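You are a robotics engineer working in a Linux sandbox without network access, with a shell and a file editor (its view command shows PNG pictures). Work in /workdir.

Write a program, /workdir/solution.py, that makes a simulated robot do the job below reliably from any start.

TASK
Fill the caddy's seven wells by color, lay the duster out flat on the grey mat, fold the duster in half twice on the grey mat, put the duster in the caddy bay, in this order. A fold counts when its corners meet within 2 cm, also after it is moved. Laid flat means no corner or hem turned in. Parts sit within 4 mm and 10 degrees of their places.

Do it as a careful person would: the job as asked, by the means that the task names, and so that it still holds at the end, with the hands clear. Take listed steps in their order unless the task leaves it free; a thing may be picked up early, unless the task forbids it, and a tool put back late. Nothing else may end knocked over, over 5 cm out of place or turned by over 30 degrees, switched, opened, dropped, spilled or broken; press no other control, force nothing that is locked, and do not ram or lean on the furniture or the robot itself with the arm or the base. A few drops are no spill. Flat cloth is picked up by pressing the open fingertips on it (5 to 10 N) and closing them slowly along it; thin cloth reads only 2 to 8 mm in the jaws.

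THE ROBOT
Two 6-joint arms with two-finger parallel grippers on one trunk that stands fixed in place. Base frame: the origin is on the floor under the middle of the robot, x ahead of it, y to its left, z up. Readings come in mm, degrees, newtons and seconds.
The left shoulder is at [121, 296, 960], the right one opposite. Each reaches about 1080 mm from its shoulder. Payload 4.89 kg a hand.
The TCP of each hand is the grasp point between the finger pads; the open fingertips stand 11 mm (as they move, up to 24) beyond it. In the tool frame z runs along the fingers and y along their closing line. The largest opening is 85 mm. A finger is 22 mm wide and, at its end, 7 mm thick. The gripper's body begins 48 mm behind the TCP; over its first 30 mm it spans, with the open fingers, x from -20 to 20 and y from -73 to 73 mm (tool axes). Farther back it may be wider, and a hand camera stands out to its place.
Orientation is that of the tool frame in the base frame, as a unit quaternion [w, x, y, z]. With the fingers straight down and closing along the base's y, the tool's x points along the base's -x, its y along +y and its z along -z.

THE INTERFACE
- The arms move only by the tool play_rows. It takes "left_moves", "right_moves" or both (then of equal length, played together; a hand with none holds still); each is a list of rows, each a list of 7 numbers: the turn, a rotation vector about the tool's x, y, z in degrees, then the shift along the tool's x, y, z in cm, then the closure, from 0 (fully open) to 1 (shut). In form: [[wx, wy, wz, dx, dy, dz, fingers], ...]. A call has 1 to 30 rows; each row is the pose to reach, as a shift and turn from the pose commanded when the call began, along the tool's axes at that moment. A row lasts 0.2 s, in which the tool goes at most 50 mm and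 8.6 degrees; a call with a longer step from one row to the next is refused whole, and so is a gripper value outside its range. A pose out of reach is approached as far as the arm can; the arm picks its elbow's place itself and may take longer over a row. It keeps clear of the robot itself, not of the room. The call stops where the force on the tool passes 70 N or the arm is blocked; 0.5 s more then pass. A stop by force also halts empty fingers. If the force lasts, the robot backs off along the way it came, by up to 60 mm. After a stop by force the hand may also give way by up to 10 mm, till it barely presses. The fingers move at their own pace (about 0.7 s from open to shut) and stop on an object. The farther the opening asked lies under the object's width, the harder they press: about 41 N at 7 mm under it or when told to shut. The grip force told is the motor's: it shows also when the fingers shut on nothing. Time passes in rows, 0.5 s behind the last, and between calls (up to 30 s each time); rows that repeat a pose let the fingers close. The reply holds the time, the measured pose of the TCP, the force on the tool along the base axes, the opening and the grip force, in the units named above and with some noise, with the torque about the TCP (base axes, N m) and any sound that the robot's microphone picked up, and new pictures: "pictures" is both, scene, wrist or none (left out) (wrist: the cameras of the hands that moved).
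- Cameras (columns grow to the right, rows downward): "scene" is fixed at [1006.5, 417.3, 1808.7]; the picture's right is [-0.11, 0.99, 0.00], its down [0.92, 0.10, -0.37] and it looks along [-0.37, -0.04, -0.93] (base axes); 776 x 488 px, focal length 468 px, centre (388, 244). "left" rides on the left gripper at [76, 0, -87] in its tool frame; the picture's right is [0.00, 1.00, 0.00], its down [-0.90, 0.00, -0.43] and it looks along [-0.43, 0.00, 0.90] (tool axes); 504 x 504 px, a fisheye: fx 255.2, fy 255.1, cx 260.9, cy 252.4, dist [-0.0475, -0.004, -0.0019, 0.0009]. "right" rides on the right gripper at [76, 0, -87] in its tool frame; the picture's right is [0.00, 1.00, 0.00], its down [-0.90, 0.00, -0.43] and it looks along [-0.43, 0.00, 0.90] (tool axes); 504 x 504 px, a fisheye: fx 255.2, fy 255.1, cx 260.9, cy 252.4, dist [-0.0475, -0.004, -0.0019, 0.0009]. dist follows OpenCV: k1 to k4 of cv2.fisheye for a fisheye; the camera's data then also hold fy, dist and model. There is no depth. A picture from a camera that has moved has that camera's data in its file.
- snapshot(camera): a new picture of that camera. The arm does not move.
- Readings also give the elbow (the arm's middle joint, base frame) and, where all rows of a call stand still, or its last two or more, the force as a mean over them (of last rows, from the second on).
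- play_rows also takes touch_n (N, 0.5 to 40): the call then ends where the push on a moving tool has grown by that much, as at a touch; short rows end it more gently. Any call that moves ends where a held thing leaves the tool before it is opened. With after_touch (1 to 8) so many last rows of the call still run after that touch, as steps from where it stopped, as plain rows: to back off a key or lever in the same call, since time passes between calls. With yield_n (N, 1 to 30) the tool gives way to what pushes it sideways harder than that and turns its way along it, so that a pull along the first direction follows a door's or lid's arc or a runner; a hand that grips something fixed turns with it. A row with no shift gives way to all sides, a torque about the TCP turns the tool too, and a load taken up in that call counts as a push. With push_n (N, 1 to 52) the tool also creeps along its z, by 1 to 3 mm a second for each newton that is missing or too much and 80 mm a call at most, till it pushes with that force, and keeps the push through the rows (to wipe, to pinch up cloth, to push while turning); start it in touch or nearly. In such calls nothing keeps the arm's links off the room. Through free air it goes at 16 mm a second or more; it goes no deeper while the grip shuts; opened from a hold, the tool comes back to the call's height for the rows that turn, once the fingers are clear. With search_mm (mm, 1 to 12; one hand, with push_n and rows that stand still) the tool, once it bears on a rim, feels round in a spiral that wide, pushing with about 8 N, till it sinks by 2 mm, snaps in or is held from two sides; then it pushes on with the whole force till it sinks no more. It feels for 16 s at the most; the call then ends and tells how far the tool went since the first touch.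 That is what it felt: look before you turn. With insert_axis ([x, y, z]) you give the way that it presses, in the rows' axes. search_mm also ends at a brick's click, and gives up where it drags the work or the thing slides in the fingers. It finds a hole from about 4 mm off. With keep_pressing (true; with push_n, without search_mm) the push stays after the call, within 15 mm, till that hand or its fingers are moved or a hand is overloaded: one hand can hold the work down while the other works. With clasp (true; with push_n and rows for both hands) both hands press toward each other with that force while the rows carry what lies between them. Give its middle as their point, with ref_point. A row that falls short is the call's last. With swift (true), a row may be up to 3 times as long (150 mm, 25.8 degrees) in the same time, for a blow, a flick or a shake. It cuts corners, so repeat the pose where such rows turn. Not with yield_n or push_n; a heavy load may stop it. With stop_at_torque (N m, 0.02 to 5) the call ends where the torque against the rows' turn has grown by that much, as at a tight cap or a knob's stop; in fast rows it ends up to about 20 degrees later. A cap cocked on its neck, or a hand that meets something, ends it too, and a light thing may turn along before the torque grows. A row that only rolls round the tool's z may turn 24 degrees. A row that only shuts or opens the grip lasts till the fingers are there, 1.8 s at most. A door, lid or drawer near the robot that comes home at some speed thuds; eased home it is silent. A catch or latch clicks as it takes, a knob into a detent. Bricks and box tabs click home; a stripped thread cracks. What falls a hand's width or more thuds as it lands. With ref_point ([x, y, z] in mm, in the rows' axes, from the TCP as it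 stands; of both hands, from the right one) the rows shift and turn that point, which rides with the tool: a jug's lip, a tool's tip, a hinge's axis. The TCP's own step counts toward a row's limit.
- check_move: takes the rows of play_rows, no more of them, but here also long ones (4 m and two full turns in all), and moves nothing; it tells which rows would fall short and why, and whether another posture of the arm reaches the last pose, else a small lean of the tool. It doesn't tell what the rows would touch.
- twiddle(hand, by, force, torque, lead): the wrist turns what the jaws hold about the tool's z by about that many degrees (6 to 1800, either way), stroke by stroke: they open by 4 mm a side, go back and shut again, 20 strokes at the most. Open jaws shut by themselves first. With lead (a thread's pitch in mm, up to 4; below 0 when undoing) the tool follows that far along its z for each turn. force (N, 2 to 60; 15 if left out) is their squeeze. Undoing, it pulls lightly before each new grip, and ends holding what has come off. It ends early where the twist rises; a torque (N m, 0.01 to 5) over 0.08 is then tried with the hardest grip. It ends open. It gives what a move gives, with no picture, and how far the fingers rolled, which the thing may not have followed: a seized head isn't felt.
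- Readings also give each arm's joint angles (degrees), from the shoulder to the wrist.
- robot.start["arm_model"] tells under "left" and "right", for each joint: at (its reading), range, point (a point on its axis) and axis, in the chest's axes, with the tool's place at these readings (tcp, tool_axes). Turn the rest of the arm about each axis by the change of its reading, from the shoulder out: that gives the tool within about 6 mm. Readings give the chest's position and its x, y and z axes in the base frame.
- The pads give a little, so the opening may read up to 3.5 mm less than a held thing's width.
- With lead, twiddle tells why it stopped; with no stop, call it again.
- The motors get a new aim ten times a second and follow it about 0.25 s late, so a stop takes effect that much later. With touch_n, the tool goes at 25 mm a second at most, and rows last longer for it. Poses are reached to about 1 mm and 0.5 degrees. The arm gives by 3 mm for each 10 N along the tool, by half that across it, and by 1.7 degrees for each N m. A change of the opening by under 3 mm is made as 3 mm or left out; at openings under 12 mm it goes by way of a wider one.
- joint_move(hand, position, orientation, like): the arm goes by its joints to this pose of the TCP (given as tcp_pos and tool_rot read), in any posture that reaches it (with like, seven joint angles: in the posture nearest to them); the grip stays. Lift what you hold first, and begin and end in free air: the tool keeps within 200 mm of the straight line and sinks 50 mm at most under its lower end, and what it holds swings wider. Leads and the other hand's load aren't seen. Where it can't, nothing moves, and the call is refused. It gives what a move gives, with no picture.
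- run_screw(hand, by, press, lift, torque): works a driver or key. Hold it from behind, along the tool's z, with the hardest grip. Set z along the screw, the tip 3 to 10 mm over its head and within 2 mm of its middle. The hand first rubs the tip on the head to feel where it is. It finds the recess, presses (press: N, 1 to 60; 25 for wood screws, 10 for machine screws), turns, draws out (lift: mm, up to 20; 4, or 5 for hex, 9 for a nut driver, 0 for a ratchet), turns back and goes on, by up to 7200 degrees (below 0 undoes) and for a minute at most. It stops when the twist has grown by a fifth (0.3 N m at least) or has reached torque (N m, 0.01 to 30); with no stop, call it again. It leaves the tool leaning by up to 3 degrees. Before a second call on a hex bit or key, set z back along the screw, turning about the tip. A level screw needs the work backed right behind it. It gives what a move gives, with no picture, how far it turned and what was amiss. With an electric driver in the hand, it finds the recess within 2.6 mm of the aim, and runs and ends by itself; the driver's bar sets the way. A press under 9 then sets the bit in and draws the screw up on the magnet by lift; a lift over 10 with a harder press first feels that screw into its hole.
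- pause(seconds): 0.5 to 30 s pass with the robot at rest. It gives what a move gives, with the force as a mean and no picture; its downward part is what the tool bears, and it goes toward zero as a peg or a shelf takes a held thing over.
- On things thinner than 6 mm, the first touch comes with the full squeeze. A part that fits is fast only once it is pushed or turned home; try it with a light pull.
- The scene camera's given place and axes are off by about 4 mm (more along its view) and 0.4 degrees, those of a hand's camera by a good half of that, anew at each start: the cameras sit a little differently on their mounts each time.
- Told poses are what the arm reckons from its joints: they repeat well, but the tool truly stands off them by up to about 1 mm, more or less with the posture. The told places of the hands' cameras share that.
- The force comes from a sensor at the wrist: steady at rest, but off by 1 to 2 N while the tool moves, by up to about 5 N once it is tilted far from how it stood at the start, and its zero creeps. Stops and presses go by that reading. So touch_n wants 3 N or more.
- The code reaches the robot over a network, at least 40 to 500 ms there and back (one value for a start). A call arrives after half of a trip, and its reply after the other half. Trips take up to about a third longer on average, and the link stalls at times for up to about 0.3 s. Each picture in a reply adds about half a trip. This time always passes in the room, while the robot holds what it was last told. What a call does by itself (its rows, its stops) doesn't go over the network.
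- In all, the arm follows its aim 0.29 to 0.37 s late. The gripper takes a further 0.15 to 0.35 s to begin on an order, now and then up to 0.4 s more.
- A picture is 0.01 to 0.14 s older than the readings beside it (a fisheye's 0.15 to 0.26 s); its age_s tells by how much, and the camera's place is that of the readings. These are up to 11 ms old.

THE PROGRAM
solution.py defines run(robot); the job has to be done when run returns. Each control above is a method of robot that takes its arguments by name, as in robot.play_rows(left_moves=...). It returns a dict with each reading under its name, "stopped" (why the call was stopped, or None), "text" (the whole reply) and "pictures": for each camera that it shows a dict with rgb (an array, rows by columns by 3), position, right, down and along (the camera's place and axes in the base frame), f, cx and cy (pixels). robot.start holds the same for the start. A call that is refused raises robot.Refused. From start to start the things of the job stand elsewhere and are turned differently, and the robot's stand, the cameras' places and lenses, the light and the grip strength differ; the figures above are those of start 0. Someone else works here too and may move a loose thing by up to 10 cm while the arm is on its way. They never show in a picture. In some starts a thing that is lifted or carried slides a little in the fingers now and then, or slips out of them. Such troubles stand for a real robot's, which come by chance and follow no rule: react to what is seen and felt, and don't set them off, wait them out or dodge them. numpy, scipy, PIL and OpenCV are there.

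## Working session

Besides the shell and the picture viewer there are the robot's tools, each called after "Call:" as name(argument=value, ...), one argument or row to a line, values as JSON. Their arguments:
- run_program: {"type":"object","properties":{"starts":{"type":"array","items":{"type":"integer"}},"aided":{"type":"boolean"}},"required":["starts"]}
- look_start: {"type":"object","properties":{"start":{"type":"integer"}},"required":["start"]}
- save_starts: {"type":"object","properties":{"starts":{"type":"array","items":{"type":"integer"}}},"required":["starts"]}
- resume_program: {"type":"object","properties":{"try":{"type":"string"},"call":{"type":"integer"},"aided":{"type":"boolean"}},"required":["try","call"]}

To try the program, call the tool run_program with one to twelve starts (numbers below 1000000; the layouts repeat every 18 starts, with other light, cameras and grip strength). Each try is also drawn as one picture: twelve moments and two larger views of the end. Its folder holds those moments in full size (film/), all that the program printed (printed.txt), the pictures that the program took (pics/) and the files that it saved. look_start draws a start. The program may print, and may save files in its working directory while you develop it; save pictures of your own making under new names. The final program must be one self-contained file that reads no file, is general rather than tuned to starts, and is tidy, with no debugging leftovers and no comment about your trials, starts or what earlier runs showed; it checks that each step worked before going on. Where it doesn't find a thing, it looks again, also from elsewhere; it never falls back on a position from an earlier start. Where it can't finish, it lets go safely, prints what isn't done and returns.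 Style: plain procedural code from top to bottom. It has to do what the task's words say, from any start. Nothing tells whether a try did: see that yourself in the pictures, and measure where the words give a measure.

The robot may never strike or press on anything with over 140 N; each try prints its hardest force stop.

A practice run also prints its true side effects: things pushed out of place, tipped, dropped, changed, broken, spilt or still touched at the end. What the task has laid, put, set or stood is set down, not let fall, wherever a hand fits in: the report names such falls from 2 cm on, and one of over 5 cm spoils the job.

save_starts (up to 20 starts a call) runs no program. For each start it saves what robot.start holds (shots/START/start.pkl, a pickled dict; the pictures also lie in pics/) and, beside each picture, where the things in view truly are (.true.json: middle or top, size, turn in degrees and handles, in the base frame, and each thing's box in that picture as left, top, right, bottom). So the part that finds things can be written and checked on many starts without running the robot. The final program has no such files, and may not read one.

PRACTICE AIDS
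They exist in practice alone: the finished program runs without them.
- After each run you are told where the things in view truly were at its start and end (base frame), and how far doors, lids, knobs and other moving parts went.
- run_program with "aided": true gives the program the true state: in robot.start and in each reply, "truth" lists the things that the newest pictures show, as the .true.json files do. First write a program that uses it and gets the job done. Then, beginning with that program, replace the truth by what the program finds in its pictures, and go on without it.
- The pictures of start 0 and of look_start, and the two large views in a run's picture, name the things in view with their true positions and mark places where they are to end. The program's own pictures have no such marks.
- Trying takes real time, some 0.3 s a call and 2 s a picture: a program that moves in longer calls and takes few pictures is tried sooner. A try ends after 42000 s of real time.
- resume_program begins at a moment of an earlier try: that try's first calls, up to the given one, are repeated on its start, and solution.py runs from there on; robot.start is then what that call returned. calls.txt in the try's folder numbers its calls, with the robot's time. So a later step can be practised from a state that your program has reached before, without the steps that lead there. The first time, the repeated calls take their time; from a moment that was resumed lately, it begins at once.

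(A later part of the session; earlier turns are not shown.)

```bash
cd /workdir/dev; cat cloth.py
```

```text
# ---------------------------------------------------------------- seeing the duster

SIDE = 298.0                               # of the flat duster
NEAREST_PINCH = 385.0                      # to a shoulder: a folded arm doesn't press evenly


def yellowness(rgb):
    return np.nan_to_num((rgb[..., :2].min(-1) - rgb[..., 2]) / (rgb[..., :2].max(-1) + 20.0))


def disc(radius):
    return cv2.getStructuringElement(cv2.MORPH_ELLIPSE, (2 * radius + 1, 2 * radius + 1))


def duster_outline(pic, z=MAT_TOP + 2.0):
    """Points 1 mm apart round the largest strongly yellow patch of the bench, counter-clockwise; None if there is none."""
    grid = plan_grid((130.0, 10.0), (560.0, 330.0), 1.0)
    yellow = cv2.GaussianBlur(yellowness(colours(pic, grid, z)), (0, 0), 1.0)
    if np.sum(yellow > 0.36) < 1500:
        return None
    level = np.percentile(yellow[yellow > 0.36], 75)
    core = cv2.morphologyEx(np.uint8(yellow > 0.66 * level), cv2.MORPH_OPEN, disc(2))
    mask = cv2.morphologyEx(cv2.dilate(core, disc(4)) & (yellow > 0.42 * level), cv2.MORPH_CLOSE, disc(2))
    rings = cv2.findContours(mask, cv2.RETR_EXTERNAL, cv2.CHAIN_APPROX_NONE)[0]
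    if not rings:
        return None
    column, row = max(rings, key=cv2.contourArea)[::-1, 0].T
    ring = ndimage.gaussian_filter1d(grid[row, column], 1.5, axis=0, mode='wrap')
    run = np.cumsum(dist(ring, np.roll(ring, 1, 0)))
    return np.column_stack([np.interp(np.arange(run[-1]), run, c, period=run[-1]) for c in ring.T])


def share(ring):
    """How much of the flat duster an outline covers."""
    return cv2.contourArea(np.float32(ring)) / SIDE ** 2


def cross(a, b):
    return a[..., 0] * b[..., 1] - a[..., 1] * b[..., 0]


def stretch(ring, first, last):
    return np.roll(ring, -first, 0)[:(last - first) % len(ring) + 1]


def line_through(points):
    along, spot = cv2.fitLine(np.float32(points), cv2.DIST_HUBER, 1.0, 0.01, 0.01).reshape(2, 2).astype(float)
    return spot, along * np.sign(along @ (points[-1] - points[0]) + 1e-9)


def meeting(a, b):
    return a[0] + a[1] * cross(b[0] - a[0], b[1]) / (cross(a[1], b[1]) + 1e-9)


def four_corners(ring):
    """Where the four sides of a roughly square-cornered outline meet, counter-clockwise."""
    marks = np.sort(cv2.convexHull(np.float32(ring[::4]), returnPoints=False)[:, 0]) * 4
    hull = ring[marks]
    spans = cross(hull[None, :, None] - hull[:, None, None], hull[None, None, :] - hull[:, None, None])
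    i, j = np.unravel_index((spans.max(2) - spans.min(2)).argmax(), spans.shape[:2])
    marks = np.sort(marks[[i, spans[i, j].argmin(), j, spans[i, j].argmax()]])
    sides = [stretch(ring, a, b) for a, b in zip(marks, np.roll(marks, -1))]
    lines = [line_through(side[len(side) // 12:len(side) - len(side) // 12]) for side in sides]
    return np.array([meeting(lines[k - 1], lines[k]) for k in range(4)])


def likely_corners(ring):
    """Points of an outline that may be corners of the cloth: how unlike one each is, its index, and the directions of its two hems."""
    onward, back = (np.roll(ring, -step, 0) - ring for step in (30, -30))
    angle = np.degrees(np.arctan2(cross(onward, back), np.sum(onward * back, 1))) % 360.0
    found = []
    for k in np.flatnonzero((ndimage.minimum_filter1d(angle, 61, mode='wrap') == angle) & (angle < 135.0)):
        hems = stretch(ring, k + 10, k + 70), stretch(ring, k - 70, k - 10)[::-1]
        lines = [line_through(hem) for hem in hems]
        bent = sum(abs(cross(hem - spot, along)).max() for hem, (spot, along) in zip(hems, lines))
        skew = abs(wrap(bearing(lines[1][1]) - bearing(lines[0][1]) - 90.0))
        found.append((min(bent / 5.0, 2.0) + skew / 15.0 + min(dist(meeting(*lines), ring[k]) / 15.0, 1.5), k, lines[0][1], lines[1][1]))
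    return found


def hem_at(pic, spot, outward):
    """Where the yellow ends on a line through `spot`."""
    grid = plan_grid(spot, (30.0, 8.0), 0.5, bearing(outward))
    profile = yellowness(colours(pic, grid, MAT_TOP + 1.0)).mean(0)
    return grid[16, np.convolve(profile, [-1, -1, -1, -1, 0, 1, 1, 1, 1], 'valid').argmax() + 4]


def survey():
    """The duster's outline with both hands drawn back."""
    for hand in HANDS + HANDS:
        park(hand)
    ring = duster_outline(snap('scene'))
    dbg_cloth('survey') #DBG
    for spot in [(0.0, -60.0), (300.0, -60.0), (0.0, 160.0), (300.0, 160.0)]:
        if ring is not None and share(ring) > 0.08:
            return ring
        ring = duster_outline(without_hand(look_from(S['lead'], np.array(spot), 1090.0, 0.0)))
        park(S['lead'])
    raise Trouble('the duster is not to be seen')


def measure(centre, yaw, z):
    """The duster's outline seen from above along `yaw`, which makes it truest across that line."""
    hand, height = S['lead'], 1100.0
    views = [(at(centre[:2] - 0.2 * (height - TABLE) * heading(a), height) - reach_rot(a, 8.0) @ LENS, reach_rot(a, 8.0)) for a in (yaw, yaw + 180.0)]
    views += [(at(centre[:2] + 0.2 * (height - TABLE) * heading(a), height) - tool_rot(a, 8.0) @ LENS, tool_rot(a, 8.0)) for a in (yaw, yaw + 180.0)]
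    views = [view for view in views if margin(hand, *view) > 0.0]
    if views:
        travel(hand, *views[0], 0.0)
    ring = duster_outline(without_hand(look(hand) if views else look_from(hand, centre, height, 0.0)), z)
    park(hand)
    return ring


# ---------------------------------------------------------------- planning for one or both hands

def tip_pose(tip, R, opening=0.0):
    """The TCP's place with the fingertips over `tip` and their lowest edge at its height."""
    return tip - finger_length(opening) * R[:, 2] + 11.0 * abs(R[2, 0]) * UP


def arm_gap(poses):
    """The least gap between the two arms, taken as chains of balls."""
    chains = []
    for hand, (p, R) in poses.items():
        base, elbow, fore, neck, wrist, _ = posture(hand, p, R)[2]
        side, flange = S['arms'][hand]['side'] * np.cross(UP, unit(at(elbow - base, 0.0))), p - 110.0 * R[:, 2]
        links = [(base + side, elbow + side, 70.0), (elbow, fore, 50.0), (neck, wrist, 50.0), (wrist, flange, 50.0), (flange, p, 30.0), (flange, p + R @ LENS, 30.0)]
        chains.append(np.concatenate([np.linspace([*a, radius], [*b, radius], 12) for a, b, radius in links]))
    a, b = chains[0][:, None], chains[-1]
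    return np.min(np.linalg.norm(a[..., :3] - b[:, :3], axis=2) - a[..., 3] - b[:, 3]) if len(chains) > 1 else np.inf


def reaching(hand, tip, R, opening=0.0):
    """TCP and rotation that bring the fingertips to `tip`, swung outward as far as the reach asks for, and that swing
    (degrees; infinite if none does). Near the bench both fingertips stay at one height."""
    low = tip[2] < MAT_TOP + 20.0
    axis = np.cross(at(tip - shoulder(hand), 0.0), UP)
    axis = R[:, 1] * np.sign(R[:, 1] @ axis + 1e-9) if low else axis
    for swing in range(0, 58, 3):
        Q = turn(axis, swing) @ R
        if min(margin(hand, tip_pose(tip + rise * UP, Q), Q) for rise in (0.0, 70.0 * low)) > 6.0:
            return tip_pose(tip, Q, opening), Q, swing
    return tip_pose(tip, R, opening), R, np.inf


def splayed(tip, yaw, other):
    """The tool's rotation along `yaw`, leaning away from the other hand's fingertips where they are close."""
    return tool_rot(yaw, np.clip((240.0 - dist(tip, other)) / 5.0, 0.0, 22.0) * np.sign(heading(yaw) @ (other - tip)[:2]))


def plan_ways(ways, leans=None):
    """Fingertip places and rotations along each hand's way, a list of places and closing directions that begins with the pinch;
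    None if the arms can't go there. `leans` may give, by hand, the tilt to keep toward the left of the closing direction."""
    choices = []
    for (hand, way), other in zip(ways.items(), reversed(ways.values())):
        choices.append([])
        for side in (90.0,) if leans and leans[hand] else (90.0, -90.0):
            track = [(tip, tool_rot(closing + side, leans[hand]) if leans else splayed(tip, closing + side, near)) for (tip, closing), (near, _) in zip(way, other)]
            poses = [reaching(hand, *stop) for stop in track]
            swings, rolls = np.array([(swing, posture(hand, p, R)[1]) for p, R, swing in poses]).T
            if swings.max() < np.inf and np.all(abs(np.diff(rolls)) < 150.0) and dist(way[0][0], shoulder(hand)) > NEAREST_PINCH:
                choices[-1].append((swings.max() + 2 * swings[0] + abs(rolls).max() / 10, track, [stop[:2] for stop in poses]))
    for combination in sorted(itertools.product(*choices), key=lambda c: sum(choice[0] for choice in c)):
        if all(arm_gap(dict(zip(ways, poses))) > 12.0 for poses in zip(*[choice[2] for choice in combination])):
            return dict(zip(ways, [choice[1] for choice in combination]))
    return None


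def bar_ways(grips, route):
    """Ways for two hands that hold the ends of a line of cloth. `grips` gives each hand's pinch as place and closing direction,
    `route` the line's middle, height, bearing from the left hand to the right, and length."""
    ways = {}
    for hand, sign in zip(HANDS, (-0.5, 0.5)):
        xy, closing = grips[hand]
        ways[hand] = [(at(xy, MAT_TOP), closing)]
        across = 90.0 * np.sign(wrap(closing - route[0][2]))
        ways[hand] += [(at(middle + sign * length * heading(yaw), MAT_TOP + z), yaw + across) for middle, z, yaw, length in route]
    return ways


def swung(grips, height, start, yaw):
    """A route that lifts a line of cloth to this height and takes it, turning, to a new place."""
    line = grips['right'][0] - grips['left'][0]
    middle, length = (grips['right'][0] + grips['left'][0]) / 2, np.linalg.norm(line)
    turning = wrap(yaw - bearing(line))
    steps = [(0.0, 60.0), (0.25, height), (0.5, height), (0.75, height), (1.0, height)]
    return [(middle + t * (start - middle), z, bearing(line) + t * turning, length) for t, z in steps]


# ---------------------------------------------------------------- handling cloth

def together(*legs, speed=150.0, **options):
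    """Moves hands in step. Each leg gives, by hand, (place, rotation, opening) and the least number of rows."""
    now = {hand: (*pose(hand), S['opening'][hand]) for stops, _ in legs for hand in stops}
    tracks = {hand: [] for hand in now}
    for stops, rows in legs:
        for hand, old in now.items():
            now[hand] = p, R, _ = [a if b is None else b for a, b in zip(old, (*stops.get(hand, ()), None, None, None))]
            rows = max(rows, np.linalg.norm(p - old[0]) / (0.2 * speed), np.degrees(Rotation.from_matrix(old[1].T @ R).magnitude()) / 8.0)
        for hand in now:
            tracks[hand].append((*now[hand], np.ceil(rows)))
    return play({hand: sample(hand, track, speed) for hand, track in tracks.items()}, **options)


def shifted(hands, shift):
    return {hand: (pose(hand)[0] + shift,) for hand in hands}


def opened(hands, opening):
    return {hand: (None, None, opening) for hand in hands}


def has_cloth(hands):
    return all(width(hand) > 0.8 for hand in hands)


def press(grips, opening, push=7.5):
    """Sets the open fingertips on the cloth, at a place and with a rotation for each hand."""
    over = lambda z: {hand: (tip_pose(at(xy, MAT_TOP + z), R, opening), R, opening) for hand, (xy, R) in grips.items()}
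    together((over(22.0), 2), (over(7.0), 3))
    together((opened(grips, opening), 7), push_n=push)


def gather(hands, push=7.5):
    """Closes the pressed fingers slowly along the cloth and eases off."""
    if not together((opened(hands, 0.0), 9), ({}, 2), push_n=push) and 'force' not in (S['now']['stopped'] or ''):
        together((opened(hands, 0.0), 1), ({}, 3), push_n=push)
    log('  gathered', [(round(force(hand)[2], 1), width(hand)) for hand in hands], S['now']['stopped'] or '') #DBG
    together((shifted(hands, 6.0 * UP), 2), ({}, 2))
    return has_cloth(hands)


def follow(tracks, first, last=None, speed=130.0):
    """Takes the held cloth along a part of the planned tracks, keeping each hand as far off its track as it is now.
    Tells whether the cloth is still in the fingers."""
    off = {hand: track[first - 1][1].T @ at(fingertips(hand) - track[first - 1][0], 0.0) for hand, track in tracks.items()}
    legs = [({hand: reaching(hand, tip + at(R @ off[hand], 0.0), R)[:2] for hand, (tip, R) in zip(tracks, stops)}, 1) for stops in zip(*tracks.values())]
    arrived = together(*legs[first:last], speed=speed)
    if not arrived: log('LOST', [width(hand) for hand in HANDS]) #DBG
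    return has_cloth(tracks) and (arrived or together(legs[first:last][-1], speed=speed) or has_cloth(tracks))


def fingertips(hand):
    p, R = pose(hand)
    return p + finger_length(S['opening'][hand]) * R[:, 2]


def rise_clear(hands):
    """Lifts the empty hands off the bench, drawing the right one aside where the arms would meet."""
    together((shifted(hands, 26.0 * UP), 3))
    (p, R), left = pose('right'), pose('left')
    if arm_gap({'left': left, 'right': (p + 70.0 * UP, R)}) < 25.0:
        aside = [p + at(120.0 * heading(yaw), 15.0) for yaw in range(0, 360, 30)]
        move('right', (max(aside, key=lambda q: min(arm_gap({'left': left, 'right': (q, R)}), 3.0 * margin('right', q, R))), R))
    together((shifted(hands, 35.0 * UP), 2))


def let_go(hands, opening=30.0):
    """Lowers whatever is still held to the bench, opens and rises."""
    for hand in hands:
        tip = fingertips(hand)
        if has_cloth([hand]) and S['opening'][hand] == 0.0 and tip[2] > MAT_TOP + 35.0:
            move(hand, reaching(hand, at(np.clip(tip[:2], -130.0, 130.0), MAT_TOP + 25.0), pose(hand)[1])[:2], speed=130.0)
    together((opened(hands, opening), 3), ({}, 2))
    rise_clear(hands)


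def stroke(hand, start, end, R, opening):
    """Sweeps the fingertips just over the cloth, which lays down what stands up, and rises."""
    (p, P, _), (q, Q, _) = (reaching(hand, at(xy, MAT_TOP + 3.5), R, opening) for xy in (start, end))
    move(hand, (p + 10.0 * UP, P), (p, P, None, 3), (q, Q, None, 11))
    move(hand, (pose(hand)[0] + 55.0 * UP, None))


def pinch_corners(tracks, corners):
    """Looks at each corner from close above, corrects the aim by what it sees, and pinches."""
    grips = {}
    for hand, (corner, inward) in corners.items():
        xy, R = tracks[hand][0][0][:2], reaching(hand, *tracks[hand][0])[1]
        travel(hand, tip_pose(at(xy, MAT_TOP + 70.0), R), R, 85.0)
        ring = duster_outline(look(hand))
        near = [] if ring is None else ring[dist(ring, corner) < 28.0]
        if len(near) < 20:
            return False
        seen = near[np.argmin(near @ inward)]
        log('  corner', hand, corner, seen - corner) #DBG
        grips[hand] = xy + seen - corner, R
    press(grips, 45.0)
    return gather(list(grips))


# ---------------------------------------------------------------- laying the duster flat

def drag_by_corner(ring, corners):
    """Draws the duster across the mat by one corner, which opens it out behind."""
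    hand, goal = S['lead'], np.array([-110.0, -10.0] if ring[:, 0].mean() > 50.0 else [230.0, -70.0])
    ahead = unit(goal - ring.mean(0))
    for _, k, onward, back in sorted(corners, key=lambda c: c[0] - ring[c[1]] @ ahead / 40.0):
        inward = unit(onward + back)
        hem, across = sorted((onward, back), key=lambda along: -along @ ahead)
        xy, closing = ring[k] + 31.0 * hem + 13.0 * across, bearing(hem)
        trailing = closing + wrap(bearing(-ahead) - bearing(inward))
        way = [(at(xy, MAT_TOP), closing), (at(xy + 25.0 * ahead, MAT_TOP + 60.0), closing), (at(xy + 0.35 * (goal - xy), MAT_TOP + V.get('dz', 190.0)), trailing)]
        way += [(at(goal - short * ahead, MAT_TOP + z), trailing) for short, z in ((30.0, 65.0), (-5.0, 35.0), (0.0, 18.0))]
        tracks = plan_ways({hand: way})
        if tracks:
            log('drag', ring[k], closing) #DBG
            if pinch_corners(tracks, {hand: (ring[k], inward)}):
                follow(tracks, 1)
            let_go([hand], 45.0)
            return


def plan_lay(ring, a, b):
    """Tracks that hang the duster from two corners and lay it out on the mat, the corners by hand, and the way that it is drawn."""
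    yaw, centre = (-80.0, np.array([14.0, -30.0])) if S['oblique'] else (0.0, np.array([0.0, -48.0]))
    ahead = heading(yaw - 90.0 if S['oblique'] else yaw + 90.0)
    end = centre + (SIDE / 2 - 37.0) * ahead
    ends = [(ring[a[1]], a[2], heading(bearing(a[2]) + 90.0)), (ring[b[1]], b[3], heading(bearing(b[3]) - 90.0))]
    ends.sort(key=lambda e: e[0] @ heading(yaw))
    grips = {hand: (corner + 16.0 * along + 15.0 * inward, bearing(inward)) for hand, (corner, along, inward) in zip(HANDS, ends)}
    route = swung(grips, 300.0, end - 305.0 * ahead, yaw)
    route += [(end - back * ahead, z, route[-1][2], SIDE - 36.0) for back, z in ((305.0, 300.0), (275.0, 250.0), (80.0, 80.0), (10.0, 25.0), (0.0, 15.0))]
    return plan_ways(bar_ways(grips, route)), {hand: (e[0], unit(e[1] + e[2])) for hand, e in zip(HANDS, ends)}, ahead


def hem_flaw(ring, a, b):
    """How unlike one whole hem the outline is between two corners. A short one must have a notch, where a pleat ends."""
    chord, hem = ring[b[1]] - ring[a[1]], stretch(ring, a[1], b[1])
    slack, aside = SIDE - np.linalg.norm(chord), cross(hem - hem[0], unit(chord))
    hull = cv2.convexHull(np.float32([*hem, hem.mean(0) + 200.0 * heading(bearing(chord) + 90.0)]))
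    notch = max(cv2.pointPolygonTest(hull, tuple(point), True) for point in hem[::3])
    return a[0] + b[0] + max(slack / np.interp(notch, [4.0, 9.0], [20.0, 100.0]), -slack / 4.0 - 2.0) + aside.max() / 20.0 + 9.0 * (slack > 175.0)


def lay_by_hem(ring, corners):
    """Hangs the duster from the two likeliest ends of a hem and lays it on the mat; False if no such hem is in reach."""
    pairs = sorted(((hem_flaw(ring, a, b), a, b) for a, b in itertools.permutations(corners, 2)), key=lambda pair: pair[0])
    log('pairs', [(round(c, 1), ring[a[1]].round(), ring[b[1]].round()) for c, a, b in pairs[:3]]) #DBG
    for flaw, a, b in pairs:
        tracks, held, ahead = plan_lay(ring, a, b) if flaw < 13.0 else (None, None, None)
        if tracks:
            if pinch_corners(tracks, held) and follow(tracks, 1, 6):
                together(({hand: reaching(hand, *track[6])[:2] for hand, track in tracks.items()}, 8), touch_n=7.0)
                log('  taut', dist(fingertips('left'), fingertips('right')).round(), force('left'), force('right'), width('left'), width('right')) #DBG
                if follow(tracks, 7):
                    middle = (fingertips('left') + fingertips('right'))[:2] / 2
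                    for hand in HANDS:
                        xy = fingertips(hand)[:2]
                        move(hand, (None, None, 60.0, 4), (None, None, None, 2))
                        stroke(hand, xy, xy + 60.0 * ahead + 12.0 * unit(xy - middle), tracks[hand][-1][1], 60.0)
                        park(hand)
                    return True
            let_go(HANDS, 45.0)
            return True
    return False


def on_mat(points):
    return bool((abs(points) < MAT_HALF - 2.0).all())


def corner_lack(ring):
    """The corners that an outline's sides make, and how far it stays from each."""
    quad = four_corners(ring)
    return quad, np.array([dist(ring, corner).min() for corner in quad])


def smooth_corners(ring):
    """Strokes each curled corner outward with shut fingers."""
    quad, lack = corner_lack(ring)
    curled = [k for k in range(4) if lack[k] > 4.0]
    for hand in sorted(HANDS, key=lambda h: h != S['lead']):
        for k in list(curled):
            outward = unit(quad[k] - quad.mean(0))
            ends = quad[k] - (lack[k] + 45.0) * outward, quad[k] + 8.0 * outward
            tracks = plan_ways({hand: [(at(xy, MAT_TOP), bearing(outward)) for xy in ends]})
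            if tracks:
                p, R, _ = reaching(hand, *tracks[hand][0])
                travel(hand, p + 60.0 * UP, R, 0.0)
                stroke(hand, *ends, tracks[hand][0][1], 0.0)
                curled.remove(k)
        park(hand)


def lies_flat(ring):
    if share(ring) < 0.88:
        return False
    quad, lack = corner_lack(ring)
    sides = dist(quad, np.roll(quad, -1, 0))
    dent = max(cv2.pointPolygonTest(np.float32(quad), tuple(point), True) for point in ring[::5])
    log('flat?', round(share(ring), 3), sides.round(), np.round(lack, 1), round(dent, 1)) #DBG
    return share(ring) > 0.945 and sides.min() > SIDE - 13.0 and max(lack) < 7.0 and dent < 7.0 and on_mat(ring)


def lay_flat():
    """Drags, hangs and strokes the duster till it lies flat on the mat; tells its outline."""
    chance, strokes = np.random.default_rng(int(S['now']['clock'])), 0
    for attempt in range(V.get('tries', 16)):
        ring = survey()
        if lies_flat(ring):
            return ring
        if strokes < 2 and share(ring) > 0.925 and on_mat(ring) and 4.0 < corner_lack(ring)[1].max() < 20.0:
            smooth_corners(ring)
            strokes += 1
            continue
        strokes = 0
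        corners = [(flaw + min(attempt / 4, 2.0) * chance.random(), *rest) for flaw, *rest in likely_corners(ring)]
        log('share', round(share(ring), 2), [(round(c[0], 1), ring[c[1]].round()) for c in corners]) #DBG
        if share(ring) < 0.42 or not lay_by_hem(ring, corners):
            drag_by_corner(ring, corners)
    raise Trouble('the duster does not lie flat')


# ---------------------------------------------------------------- folding and stowing

def midline(ring, yaw):
    """The middles of the two opposite sides of an outline that lie along `yaw`, in that order."""
    quad = four_corners(ring)
    middles = (quad + np.roll(quad, -1, 0)) / 2
    k = np.argmin(middles @ heading(yaw))
    return middles[k], middles[k - 2]


def fold_ways(grips, end, yaw, ahead):
    """Ways that lift the cloth by its middle line till both halves hang, and lay that line down at `end`."""
    route = swung(grips, 168.0, end - 180.0 * ahead, yaw)
    return bar_ways(grips, route + [(end - back * ahead, z, *route[-1][2:]) for back, z in ((150.0, 125.0), (20.0, 22.0), (0.0, 12.0))])


def fold_once(ring):
    """Lifts the flat duster by the middles of two opposite hems and lays it down doubled."""
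    a, b = midline(ring, -90.0 * S['oblique'])
    ring = measure((a + b) / 2, bearing(b - a), MAT_TOP + 2.0)
    if ring is None or share(ring) < 0.9:
        return False
    a, b = midline(ring, bearing(b - a))
    log('fold 1', a, b); dbg_cloth('flat') #DBG
    along = unit(b - a)
    grips = {'left': (a + 25.0 * along, bearing(along) + 90.0), 'right': (b - 25.0 * along, bearing(along) + 90.0)}
    end, ahead = (np.array([30.0, -178.0]), heading(-82.0)) if S['oblique'] else (np.array([-15.0, -28.0]), heading(98.0))
    tracks = plan_ways(fold_ways(grips, end, 8.0, ahead))
    if not tracks:
        return False
    grips = {hand: (grips[hand][0], reaching(hand, *tracks[hand][0])[1]) for hand in HANDS}
    for hand, (xy, R) in grips.items():
        travel(hand, tip_pose(at(xy, MAT_TOP + 70.0), R), R, 43.0)
    press(grips, 43.0)
    done = gather(HANDS) and follow(tracks, 1)
    let_go(HANDS)
    return done


def fold_again(ring):
    """Lifts the doubled duster by its middle line and lays it down in four. The top layer is first slid back a little,
    so that the fingers at the loose hems can take the bottom one."""
    far, near = midline(ring, -82.0)
    ring = measure((far + near) / 2, bearing(near - far), MAT_TOP + 4.0)
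    if ring is None or share(ring) < 0.4:
        return False
    far, near = midline(ring, bearing(near - far))
    log('fold 2', far, near); dbg_cloth('doubled') #DBG
    (loose, hem), (other, crease) = (('left', far), ('right', near))[::1 if S['oblique'] else -1]
    inward, yaw = unit(crease - hem), bearing(near - far)
    grips = {loose: (hem + 15.0 * inward, bearing(inward) - 90.0), other: (crease - 8.0 * inward, bearing(inward) - 90.0)}
    end = np.array([140.0 if S['oblique'] else 60.0, (far + near)[1] / 2 + 10.0])
    tracks = plan_ways(fold_ways(grips, end, yaw, heading(yaw + 90.0)), {loose: 30.0, other: 0.0})
    if not tracks:
        return False
    R, Q = (reaching(hand, *tracks[hand][0])[1] for hand in (loose, other))
    travel(loose, tip_pose(at(hem, MAT_TOP + 70.0), R), R, 56.0)
    move(loose, (tip_pose(at(hem, MAT_TOP + 25.0), R), R))
    travel(other, tip_pose(at(crease - 40.0 * inward, MAT_TOP + 60.0), Q), Q, 80.0)
    press({other: (crease - 40.0 * inward, Q)}, 80.0, 5.0)
    together((shifted([other], at(13.0 * inward, 0.0)), 5), ({}, 2), push_n=5.0)
    seen = hem_at(snap(loose), hem, -inward)
    log('  hem', (seen - hem) @ inward); dbg_cloth('slid') #DBG
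    press({loose: (seen + 15.5 * inward, R)}, 56.0, 8.0)
    for _ in range(2):
        if move(other, (tip_pose(at(crease - 12.0 * inward, MAT_TOP + 50.0), Q), Q)):
            break
    done = gather([loose], 8.0)
    if done:
        move(other, (None, None, V.get('wo', 28.0), 3))
        seen = hem_at(snap(other), crease, inward)
        log('  crease', (seen - crease) @ inward); dbg_cloth('N') #DBG
        press({other: (crease - V.get('io', 12.0) * inward, Q)}, V.get('wo', 28.0), 8.0)
        done = gather([other], 8.0)
        move(other, (pose(other)[0] + at(4.0 * inward, 0.0),))
        dbg_cloth('O', loose) #DBG
    done = done and follow(tracks, 1)
    dbg_cloth('down', loose) #DBG
    let_go(HANDS)
    return done


def stow(ring):
    """Takes the folded duster by the middle of its last fold and draws it over the wall into the bay."""
    hand = S['lead']
    back, front = midline(ring, 8.0)
    ring = measure((back + front) / 2, bearing(front - back) + 90.0, MAT_TOP + 6.0)
    quad = four_corners(ring)
    k = np.argmax((quad + np.roll(quad, -1, 0)) @ heading(8.0))
    fold, closing = (quad[k] + quad[k - 3]) / 2, bearing(quad[k - 3] - quad[k]) - 90.0
    outward, bay, yaw = heading(closing), on_caddy(BAY), closing + (S['caddy'][1] - closing + 45.0) % 90.0 - 45.0
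    pin, ahead = fold - 30.0 * outward, heading(yaw)
    way = [(at(pin, MAT_TOP), closing), (at(pin + 5.0 * outward, MAT_TOP + 45.0), closing), (at(pin + 50.0 * outward, MAT_TOP + 100.0), closing)]
    way += [(at(bay + step * ahead, WELL_FLOOR + z), yaw) for step, z in ((-170.0, 96.0), (-10.0, 96.0), (45.0, 50.0), (58.0, 22.0), (56.0, 12.0))]
    tracks = plan_ways({hand: way})
    log('stow', quad); dbg_cloth('packet') #DBG
    R = reaching(hand, *tracks[hand][0])[1]
    centred = lambda opening: pin + opening / 2 * outward
    travel(hand, tip_pose(at(centred(52.0), MAT_TOP + 70.0), R), R, 52.0)
    press({hand: (centred(52.0), R)}, 52.0, 7.0)
    z = pose(hand)[0][2]
    move(hand, *[(at(tip_pose(at(centred(w), z), R, w), z), R, w, 2) for w in np.linspace(46.0, 0.0, 9)], (None, None, 0.0, 2), push_n=7.0)
    move(hand, (None, None, 0.0, 3), push_n=7.0)
    dbg_cloth('scooped', hand) #DBG
    done = has_cloth([hand]) and follow(tracks, 1, speed=100.0)
    dbg_cloth('in bay', hand) #DBG
    let_go([hand], 26.0)
    return done
```

```bash
cd /workdir/dev; cat see.py dbg.py e1.py e3.py mk.sh ls.sh v.py sc.py lib.py
```

```text
def project(pic, points):
    """Pixels of points given in the base frame."""
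    d = np.asarray(points, float) - pic['position']
    x, y, z = d @ pic['right'], d @ pic['down'], d @ pic['along']
    if pic.get('model') == 'fisheye':
        r = np.hypot(x, y) + 1e-9
        t = np.arctan2(r, z)
        k = np.polyval([*pic['dist'][::-1], 1.0], t * t) * t / r
        k = np.where(t < 1.08, k, 1e3)
    else:
        k = 1.0 / np.maximum(z, 1e-3)
    return np.stack([pic['cx'] + pic['f'] * k * x, pic['cy'] + pic.get('fy', pic['f']) * k * y], -1)


def colours(pic, xy, z):
    """What the picture shows at a grid of places at height z; NaN out of view."""
    uv = project(pic, np.dstack([xy, np.broadcast_to(z, xy.shape[:2])])).astype(np.float32)
    return cv2.remap(pic['rgb'].astype(np.float32), uv[..., 0], uv[..., 1], cv2.INTER_LINEAR, borderValue=(np.nan,) * 3)


def tone(rgb):
    return np.log(rgb + 25.0)


def fit_ring(pic, centre, z, radius, slack=3.0):
    """Centre, radius and edge share of the round edge nearest to a guess."""
    centre = np.array(centre[:2], float)
    rays = heading(np.arange(0, 360, 5.0)).T
    for reach in (slack, 1.5):
        radii = radius + np.arange(-reach - 0.5, reach + 0.6, 0.125)
        patch = np.nan_to_num(np.sqrt(colours(pic, centre + rays[:, None] * radii[None, :, None], z)))
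        edge = np.linalg.norm(patch[:, 8:] - patch[:, :-8], axis=2)
        edge = cv2.GaussianBlur(edge, (7, 1), 1.5)
        found, strength = radii[4:-4][edge.argmax(1)], edge.max(1)
        A = np.column_stack([rays, np.ones(len(rays))])
        trust = np.minimum(strength / 1.0, 1.0)
        fit = np.array([0.0, 0.0, np.median(found)])
        for scale in (reach, 1.0, 0.5, 0.3, 0.3, 0.3):
            w = trust / (1 + ((A @ fit - found) / scale) ** 2) + 1e-6
            fit = np.linalg.lstsq(A * w[:, None], found * w, rcond=None)[0]
        centre, radius = centre + fit[:2], fit[2]
    return centre, radius, float(np.mean((abs(A @ fit - found) < 0.6) & (strength > 0.25)))


def plan_grid(centre, half, step, yaw=0.0):
    """Places of a top view's pixels: columns along the frame's x, rows along its y."""
    xs, ys = (np.arange(-round(h / step), round(h / step) + 1) * step for h in half)
    return np.asarray(centre[:2], float) + np.dstack(np.meshgrid(xs, ys)) @ axes(yaw)


def contrast(image, blur):
    """Light and dark against the surroundings, from -1 to 1; 0 out of view."""
    grey = tone(image.mean(2))
    seen = np.isfinite(grey).astype(np.float32)
    grey = np.nan_to_num(grey)
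    around = cv2.GaussianBlur(grey, (0, 0), blur) / (cv2.GaussianBlur(seen, (0, 0), blur) + 1e-6)
    return (np.tanh((grey - around) / 0.15) * seen).astype(np.float32)


def best_match(field, grid, pattern, yaws):
    """Score, place and turn at which a pattern fits a top view best."""
    side = int(np.hypot(*pattern.shape)) // 2
    middle = (np.array(pattern.shape[::-1]) - 1) / 2
    best = (-1.0, None, None)
    for yaw in yaws:
        A = axes(yaw).T
        turned = cv2.warpAffine(pattern, np.column_stack([A, side - A @ middle]), (2 * side + 1, 2 * side + 1))
        score = cv2.filter2D(field, -1, turned, borderType=cv2.BORDER_CONSTANT) / np.sum(pattern ** 2)
        spot = np.unravel_index(score.argmax(), score.shape)
        best = max(best, (float(score[spot]), grid[spot], float(yaw)), key=lambda b: b[0])
    return best


def mat_edges(pic, centre, yaw, slack):
    """Points on the mat's outline near a guess of it, with the outward direction there."""
    along = np.linspace(-0.9, 0.9, 30)
    sides = np.array([[1.0, 0.0], [0.0, 1.0], [-1.0, 0.0], [0.0, -1.0]])
    spots = np.concatenate([(side + along[:, None] * side[::-1]) * MAT_HALF for side in sides]) @ axes(yaw) + centre
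    outward = np.repeat(sides, len(along), axis=0)
    steps = np.arange(-slack - 3, slack + 3.1, 0.5)
    strip = colours(pic, spots[:, None] + (outward @ axes(yaw))[:, None] * steps[None, :, None], MAT_TOP).mean(2)
    rise = cv2.GaussianBlur(np.nan_to_num(strip[:, 12:] - strip[:, :-12]), (9, 1), 2.0)
    good = (rise.max(1) > 25) & np.isfinite(strip).all(1)
    return (spots + outward @ axes(yaw) * steps[6:-6][rise.argmax(1)][:, None])[good], outward[good]


def fit_mat(pic, centre, yaw):
    """The mat's middle and turn from its outline, and the share of the outline that fits."""
    for slack in (14.0, 6.0):
        points, outward = mat_edges(pic, centre, yaw, slack)
        if len(points) < 20:
            return centre, yaw, 0.0
        miss = lambda v: np.sum((points - v[:2]) @ axes(v[2]).T * outward, 1) - abs(outward) @ MAT_HALF * v[3]
        fit = least_squares(miss, [*centre, yaw, 1.0], loss='cauchy', f_scale=1.5).x
        centre, yaw = fit[:2], fit[2]
    return centre, yaw, np.sum(abs(miss(fit)) < 2.5) / 120


def find_mat(pic):
    grid = plan_grid((750.0, 150.0), (600.0, 800.0), 6.0)
    drawn = np.where((abs(plan_grid((0, 0), MAT_HALF + 36, 6.0)) < MAT_HALF).all(2), 60.0, 160.0)
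    _, centre, yaw = best_match(contrast(colours(pic, grid, MAT_TOP), 3.0), grid, contrast(drawn[..., None], 3.0), np.arange(0, 180, 3))
    return fit_mat(pic, centre, yaw if heading(yaw + 90.0) @ centre > 0 else yaw - 180.0)


def without_hand(pic):
    """A hand camera's picture with the rows that show the fingers blanked."""
    rgb = pic['rgb'].astype(np.float32)
    rgb[int(pic['cy']) + 14:] = np.nan
    return {**pic, 'rgb': rgb}


def true_up(hand, pic):
    """Corrects the hand camera's sideways place by the seam between the shut fingers."""
    p, R = pose(hand)
    across, along = np.meshgrid(np.arange(-12.0, 12.0, 0.1), np.arange(-2.0, 16.0))
    points = p + np.dstack([np.full_like(across, 11.0), across, along]) @ R.T
    profile = ndimage.gaussian_filter1d(tone(colours(pic, points[..., :2], points[..., 2])).mean((0, 2)), 3.0)
    dip = np.minimum(profile[:-50], profile[50:]) - profile[25:-25]
    if dip.max() > 0.12:
        S['lens_shift'][hand][0] -= across[0, 25 + dip.argmax()]
    log('true_up', hand, dip.max().round(2), S['lens_shift']) #DBG


def colour_gap(a, b, shade=0.4):
    """Difference of two tones, in which light and shade count by this share only."""
    d = a - b
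    return np.linalg.norm(d - (1.0 - shade) * d.mean(-1, keepdims=True), axis=-1)


import time
T0=time.time()
def log(*a):
    with open('log.txt','a') as f: print('%4d'%S['now'].get('clock',0),*a,file=f)
def tr(name):
    return [x for x in S['now'].get('truth') or [] if x['name'] in name]
def dbg_part(xy,R):
    T=[to_bench(x['centre'])[:2] for x in tr(('paint pot','wax stick'))]
    if T:
        d=xy-min(T,key=lambda t:dist(t,xy)); log('  seen-true along,left',(axes(bearing(R[:,2]))@d).round(1))
def dbg_parts():
    if 'truth' not in S['now']: return
    S['now'].update(truth=S['robot'].snapshot(camera='scene').get('truth'))
    log('  parts',[(int(x['size'][0]),to_bench(x['centre']).round().astype(int).tolist(),x['tilt']) for x in tr(('paint pot','wax stick'))])
DROP=set()
def dbg_drop(hand,k):
    if k not in DROP: return False
    DROP.discard(k); p,R=pose(hand)
    move(hand,(p,turn(at(heading(bearing(R[:,2])+30+S['now']['clock']*37%120),0),-34 if k<3 else -20)@R)); move(hand,(None,None,width(hand)+8,1),(None,None,None,4)); move(hand,(p,R,0.0)); return True
np.set_printoptions(precision=2,suppress=True,linewidth=170,legacy='1.25')
def dbg_cloth(tag,cam=None):
    if 'truth' not in S['now']: return
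    if cam: note(S['robot'].snapshot(camera=cam))
    d=tr(('duster',))
    if not d: return log(tag,'unseen')
    d=d[0]; C=np.array([to_bench(c) for c in d['own_corners']]); C[:,2]-=722
    G=np.linalg.norm(C[:,None]-C,axis=2); pairs=min(max(G[0,1],G[2,3]),max(G[0,3],G[1,2]))
    log('TRUE',tag,' '.join('(%d,%d,%d)'%tuple(c.round()) for c in C),'top',d['top_z']-722,'open',d['lies_open'],'pairs %d all %d'%(pairs,G.max()),'w',width('left'),width('right'))
def dbg_begin(robot):
    begin(robot)
    for h in HANDS: S['opening'][h]=width(h) if width(h)>8 else 0.0
    m=[x for x in note(robot.snapshot(camera='scene'))['truth'] if x['name']=='grey mat'][0]
    S['origin']=at(m['top'],0); S['bench']=turn(UP,-m['yaw'])
    S['oblique']=dist(shoulder('right'),(0,0))>1000.
    S['lead']='left' if S['oblique'] else 'right'
    S['caddy']=np.array([508.,42.]),0.
V={}


def run(robot):
    dbg_begin(robot)
    V['tries']=7
    try:
        lay_flat()
    except Trouble as e: log(e)


def run(robot):
    begin(robot)
    centre,yaw,q=find_mat(placed(robot.start['pictures']['scene']))
    S['origin']=at(centre,0); S['bench']=turn(UP,-yaw)
    _,c,cy=find_caddy(placed(robot.start['pictures']['scene']),(0,50),(750,330))
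    S['caddy']=c,cy
    hand=min(HANDS,key=lambda h:dist(shoulder(h),c))
    park('left' if hand=='right' else 'right')
    DROP.update([int(centre[0]*100)%3,3+int(centre[1]*100)%4])
    try:
        fill_wells(hand)
    except Trouble as e: print(e)
    dbg_parts()
    print(S['now']['clock'],time.time()-T0)
cd /workdir/dev; cat core.py kin.py see.py parts.py cloth.py "$@" > ../solution.py; python3 -m py_compile ../solution.py
# ls.sh RUN pattern-to-drop starts...
r=$1; d=$2; shift; shift
for s in "$@"; do echo == $s; sed 's/array//g; s/out of reach, approached as far as the arm can//; s/  */ /g' /workdir/runs/${r}_start$s/log.txt | grep -v "$d" | cut -c1-140; done
import sys
from show import *
# v.py RUN[:start] [first last cols size] : scene pics as plan, wrist pics raw
a=sys.argv[1].split(':'); run=glob.glob('/workdir/runs/%03d_*%s'%(int(a[0]),(a+[''])[1]))[0]
x=[int(v) for v in sys.argv[2:6]]; x+= [1,999,4,330][len(x):]
show(run,*x,only=(sys.argv[6:]+[None])[0],xr=(-240,280),yr=(-280,240))
print(''.join(l[:170].rstrip('\n')+'\n' for l in open(run+'/log.txt').readlines()[-45:]))
import sys
from show import *
# sc.py RUN[:start] ... : scene pictures as plans
ims=[]; size=int(sys.argv[1]); n=int(sys.argv[2])
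for a in sys.argv[3:]:
    a=a.split(':'); run=glob.glob('/workdir/runs/%03d_start%s'%(int(a[0]),a[1] if len(a)>1 and a[1] else '*'))[0]; c,yaw=mat_of(run)
    fs=[f for f in sorted(glob.glob(run+'/pics/*scene.png'),key=lambda f:int(f.split('/')[-1].split('_')[0]))][2:]
    if len(a)>2: fs=eval('fs[%s]'%a[2].replace('/',':'))
    for f in fs:
        im=cv2.resize(ortho(load_pic(f),c,yaw,(-230,290),(-270,200),724,1.5),(size,size*47//52),interpolation=cv2.INTER_AREA)
        cv2.putText(im,run.split('start')[1]+':'+f.split('/')[-1][:3],(2,12),0,0.42,(255,0,0),1); ims.append(im)
save('a.png',grid(ims,n))
import sys,glob,re
sys.path.insert(0,'/workdir/dev')
from util import load_start,truth,load_pic,ortho,save,grid
for _f in ('core','kin','see','parts','cloth'): exec(open('/workdir/dev/%s.py'%_f).read())
np.set_printoptions(precision=2,suppress=True,linewidth=170)
def matframe(i):
    m=[x for x in truth(i%18) if x['name']=='grey mat'][0]; c=np.array(m['top'][:2]); E=np.array([heading(m['yaw']),heading(m['yaw']+90)])
    return (lambda x,y: c+np.array([x,y])@E),(lambda p:E@(np.array(p[:2])-c)),c,m['yaw']
def pics(run,kind='wrist'):
    fs=sorted(glob.glob(run+'/pics/*.png'),key=lambda f:int(f.split('/')[-1].split('_')[0]))
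    return [f for f in fs if ('scene' in f)==(kind=='scene') and not f.split('/')[-1].startswith('000')]
class Fake: pass
def fake(i,bench=True):
    r=Fake(); r.start=load_start(i%18); S.clear(); begin(r)
    if bench:
        _,_,c,yaw=matframe(i); S['origin']=at(c,0); S['bench']=turn(UP,-yaw)
    return r
def bpic(f): return placed(load_pic(f))
def log(*a): print(*a)
np.set_printoptions(legacy='1.25')
```

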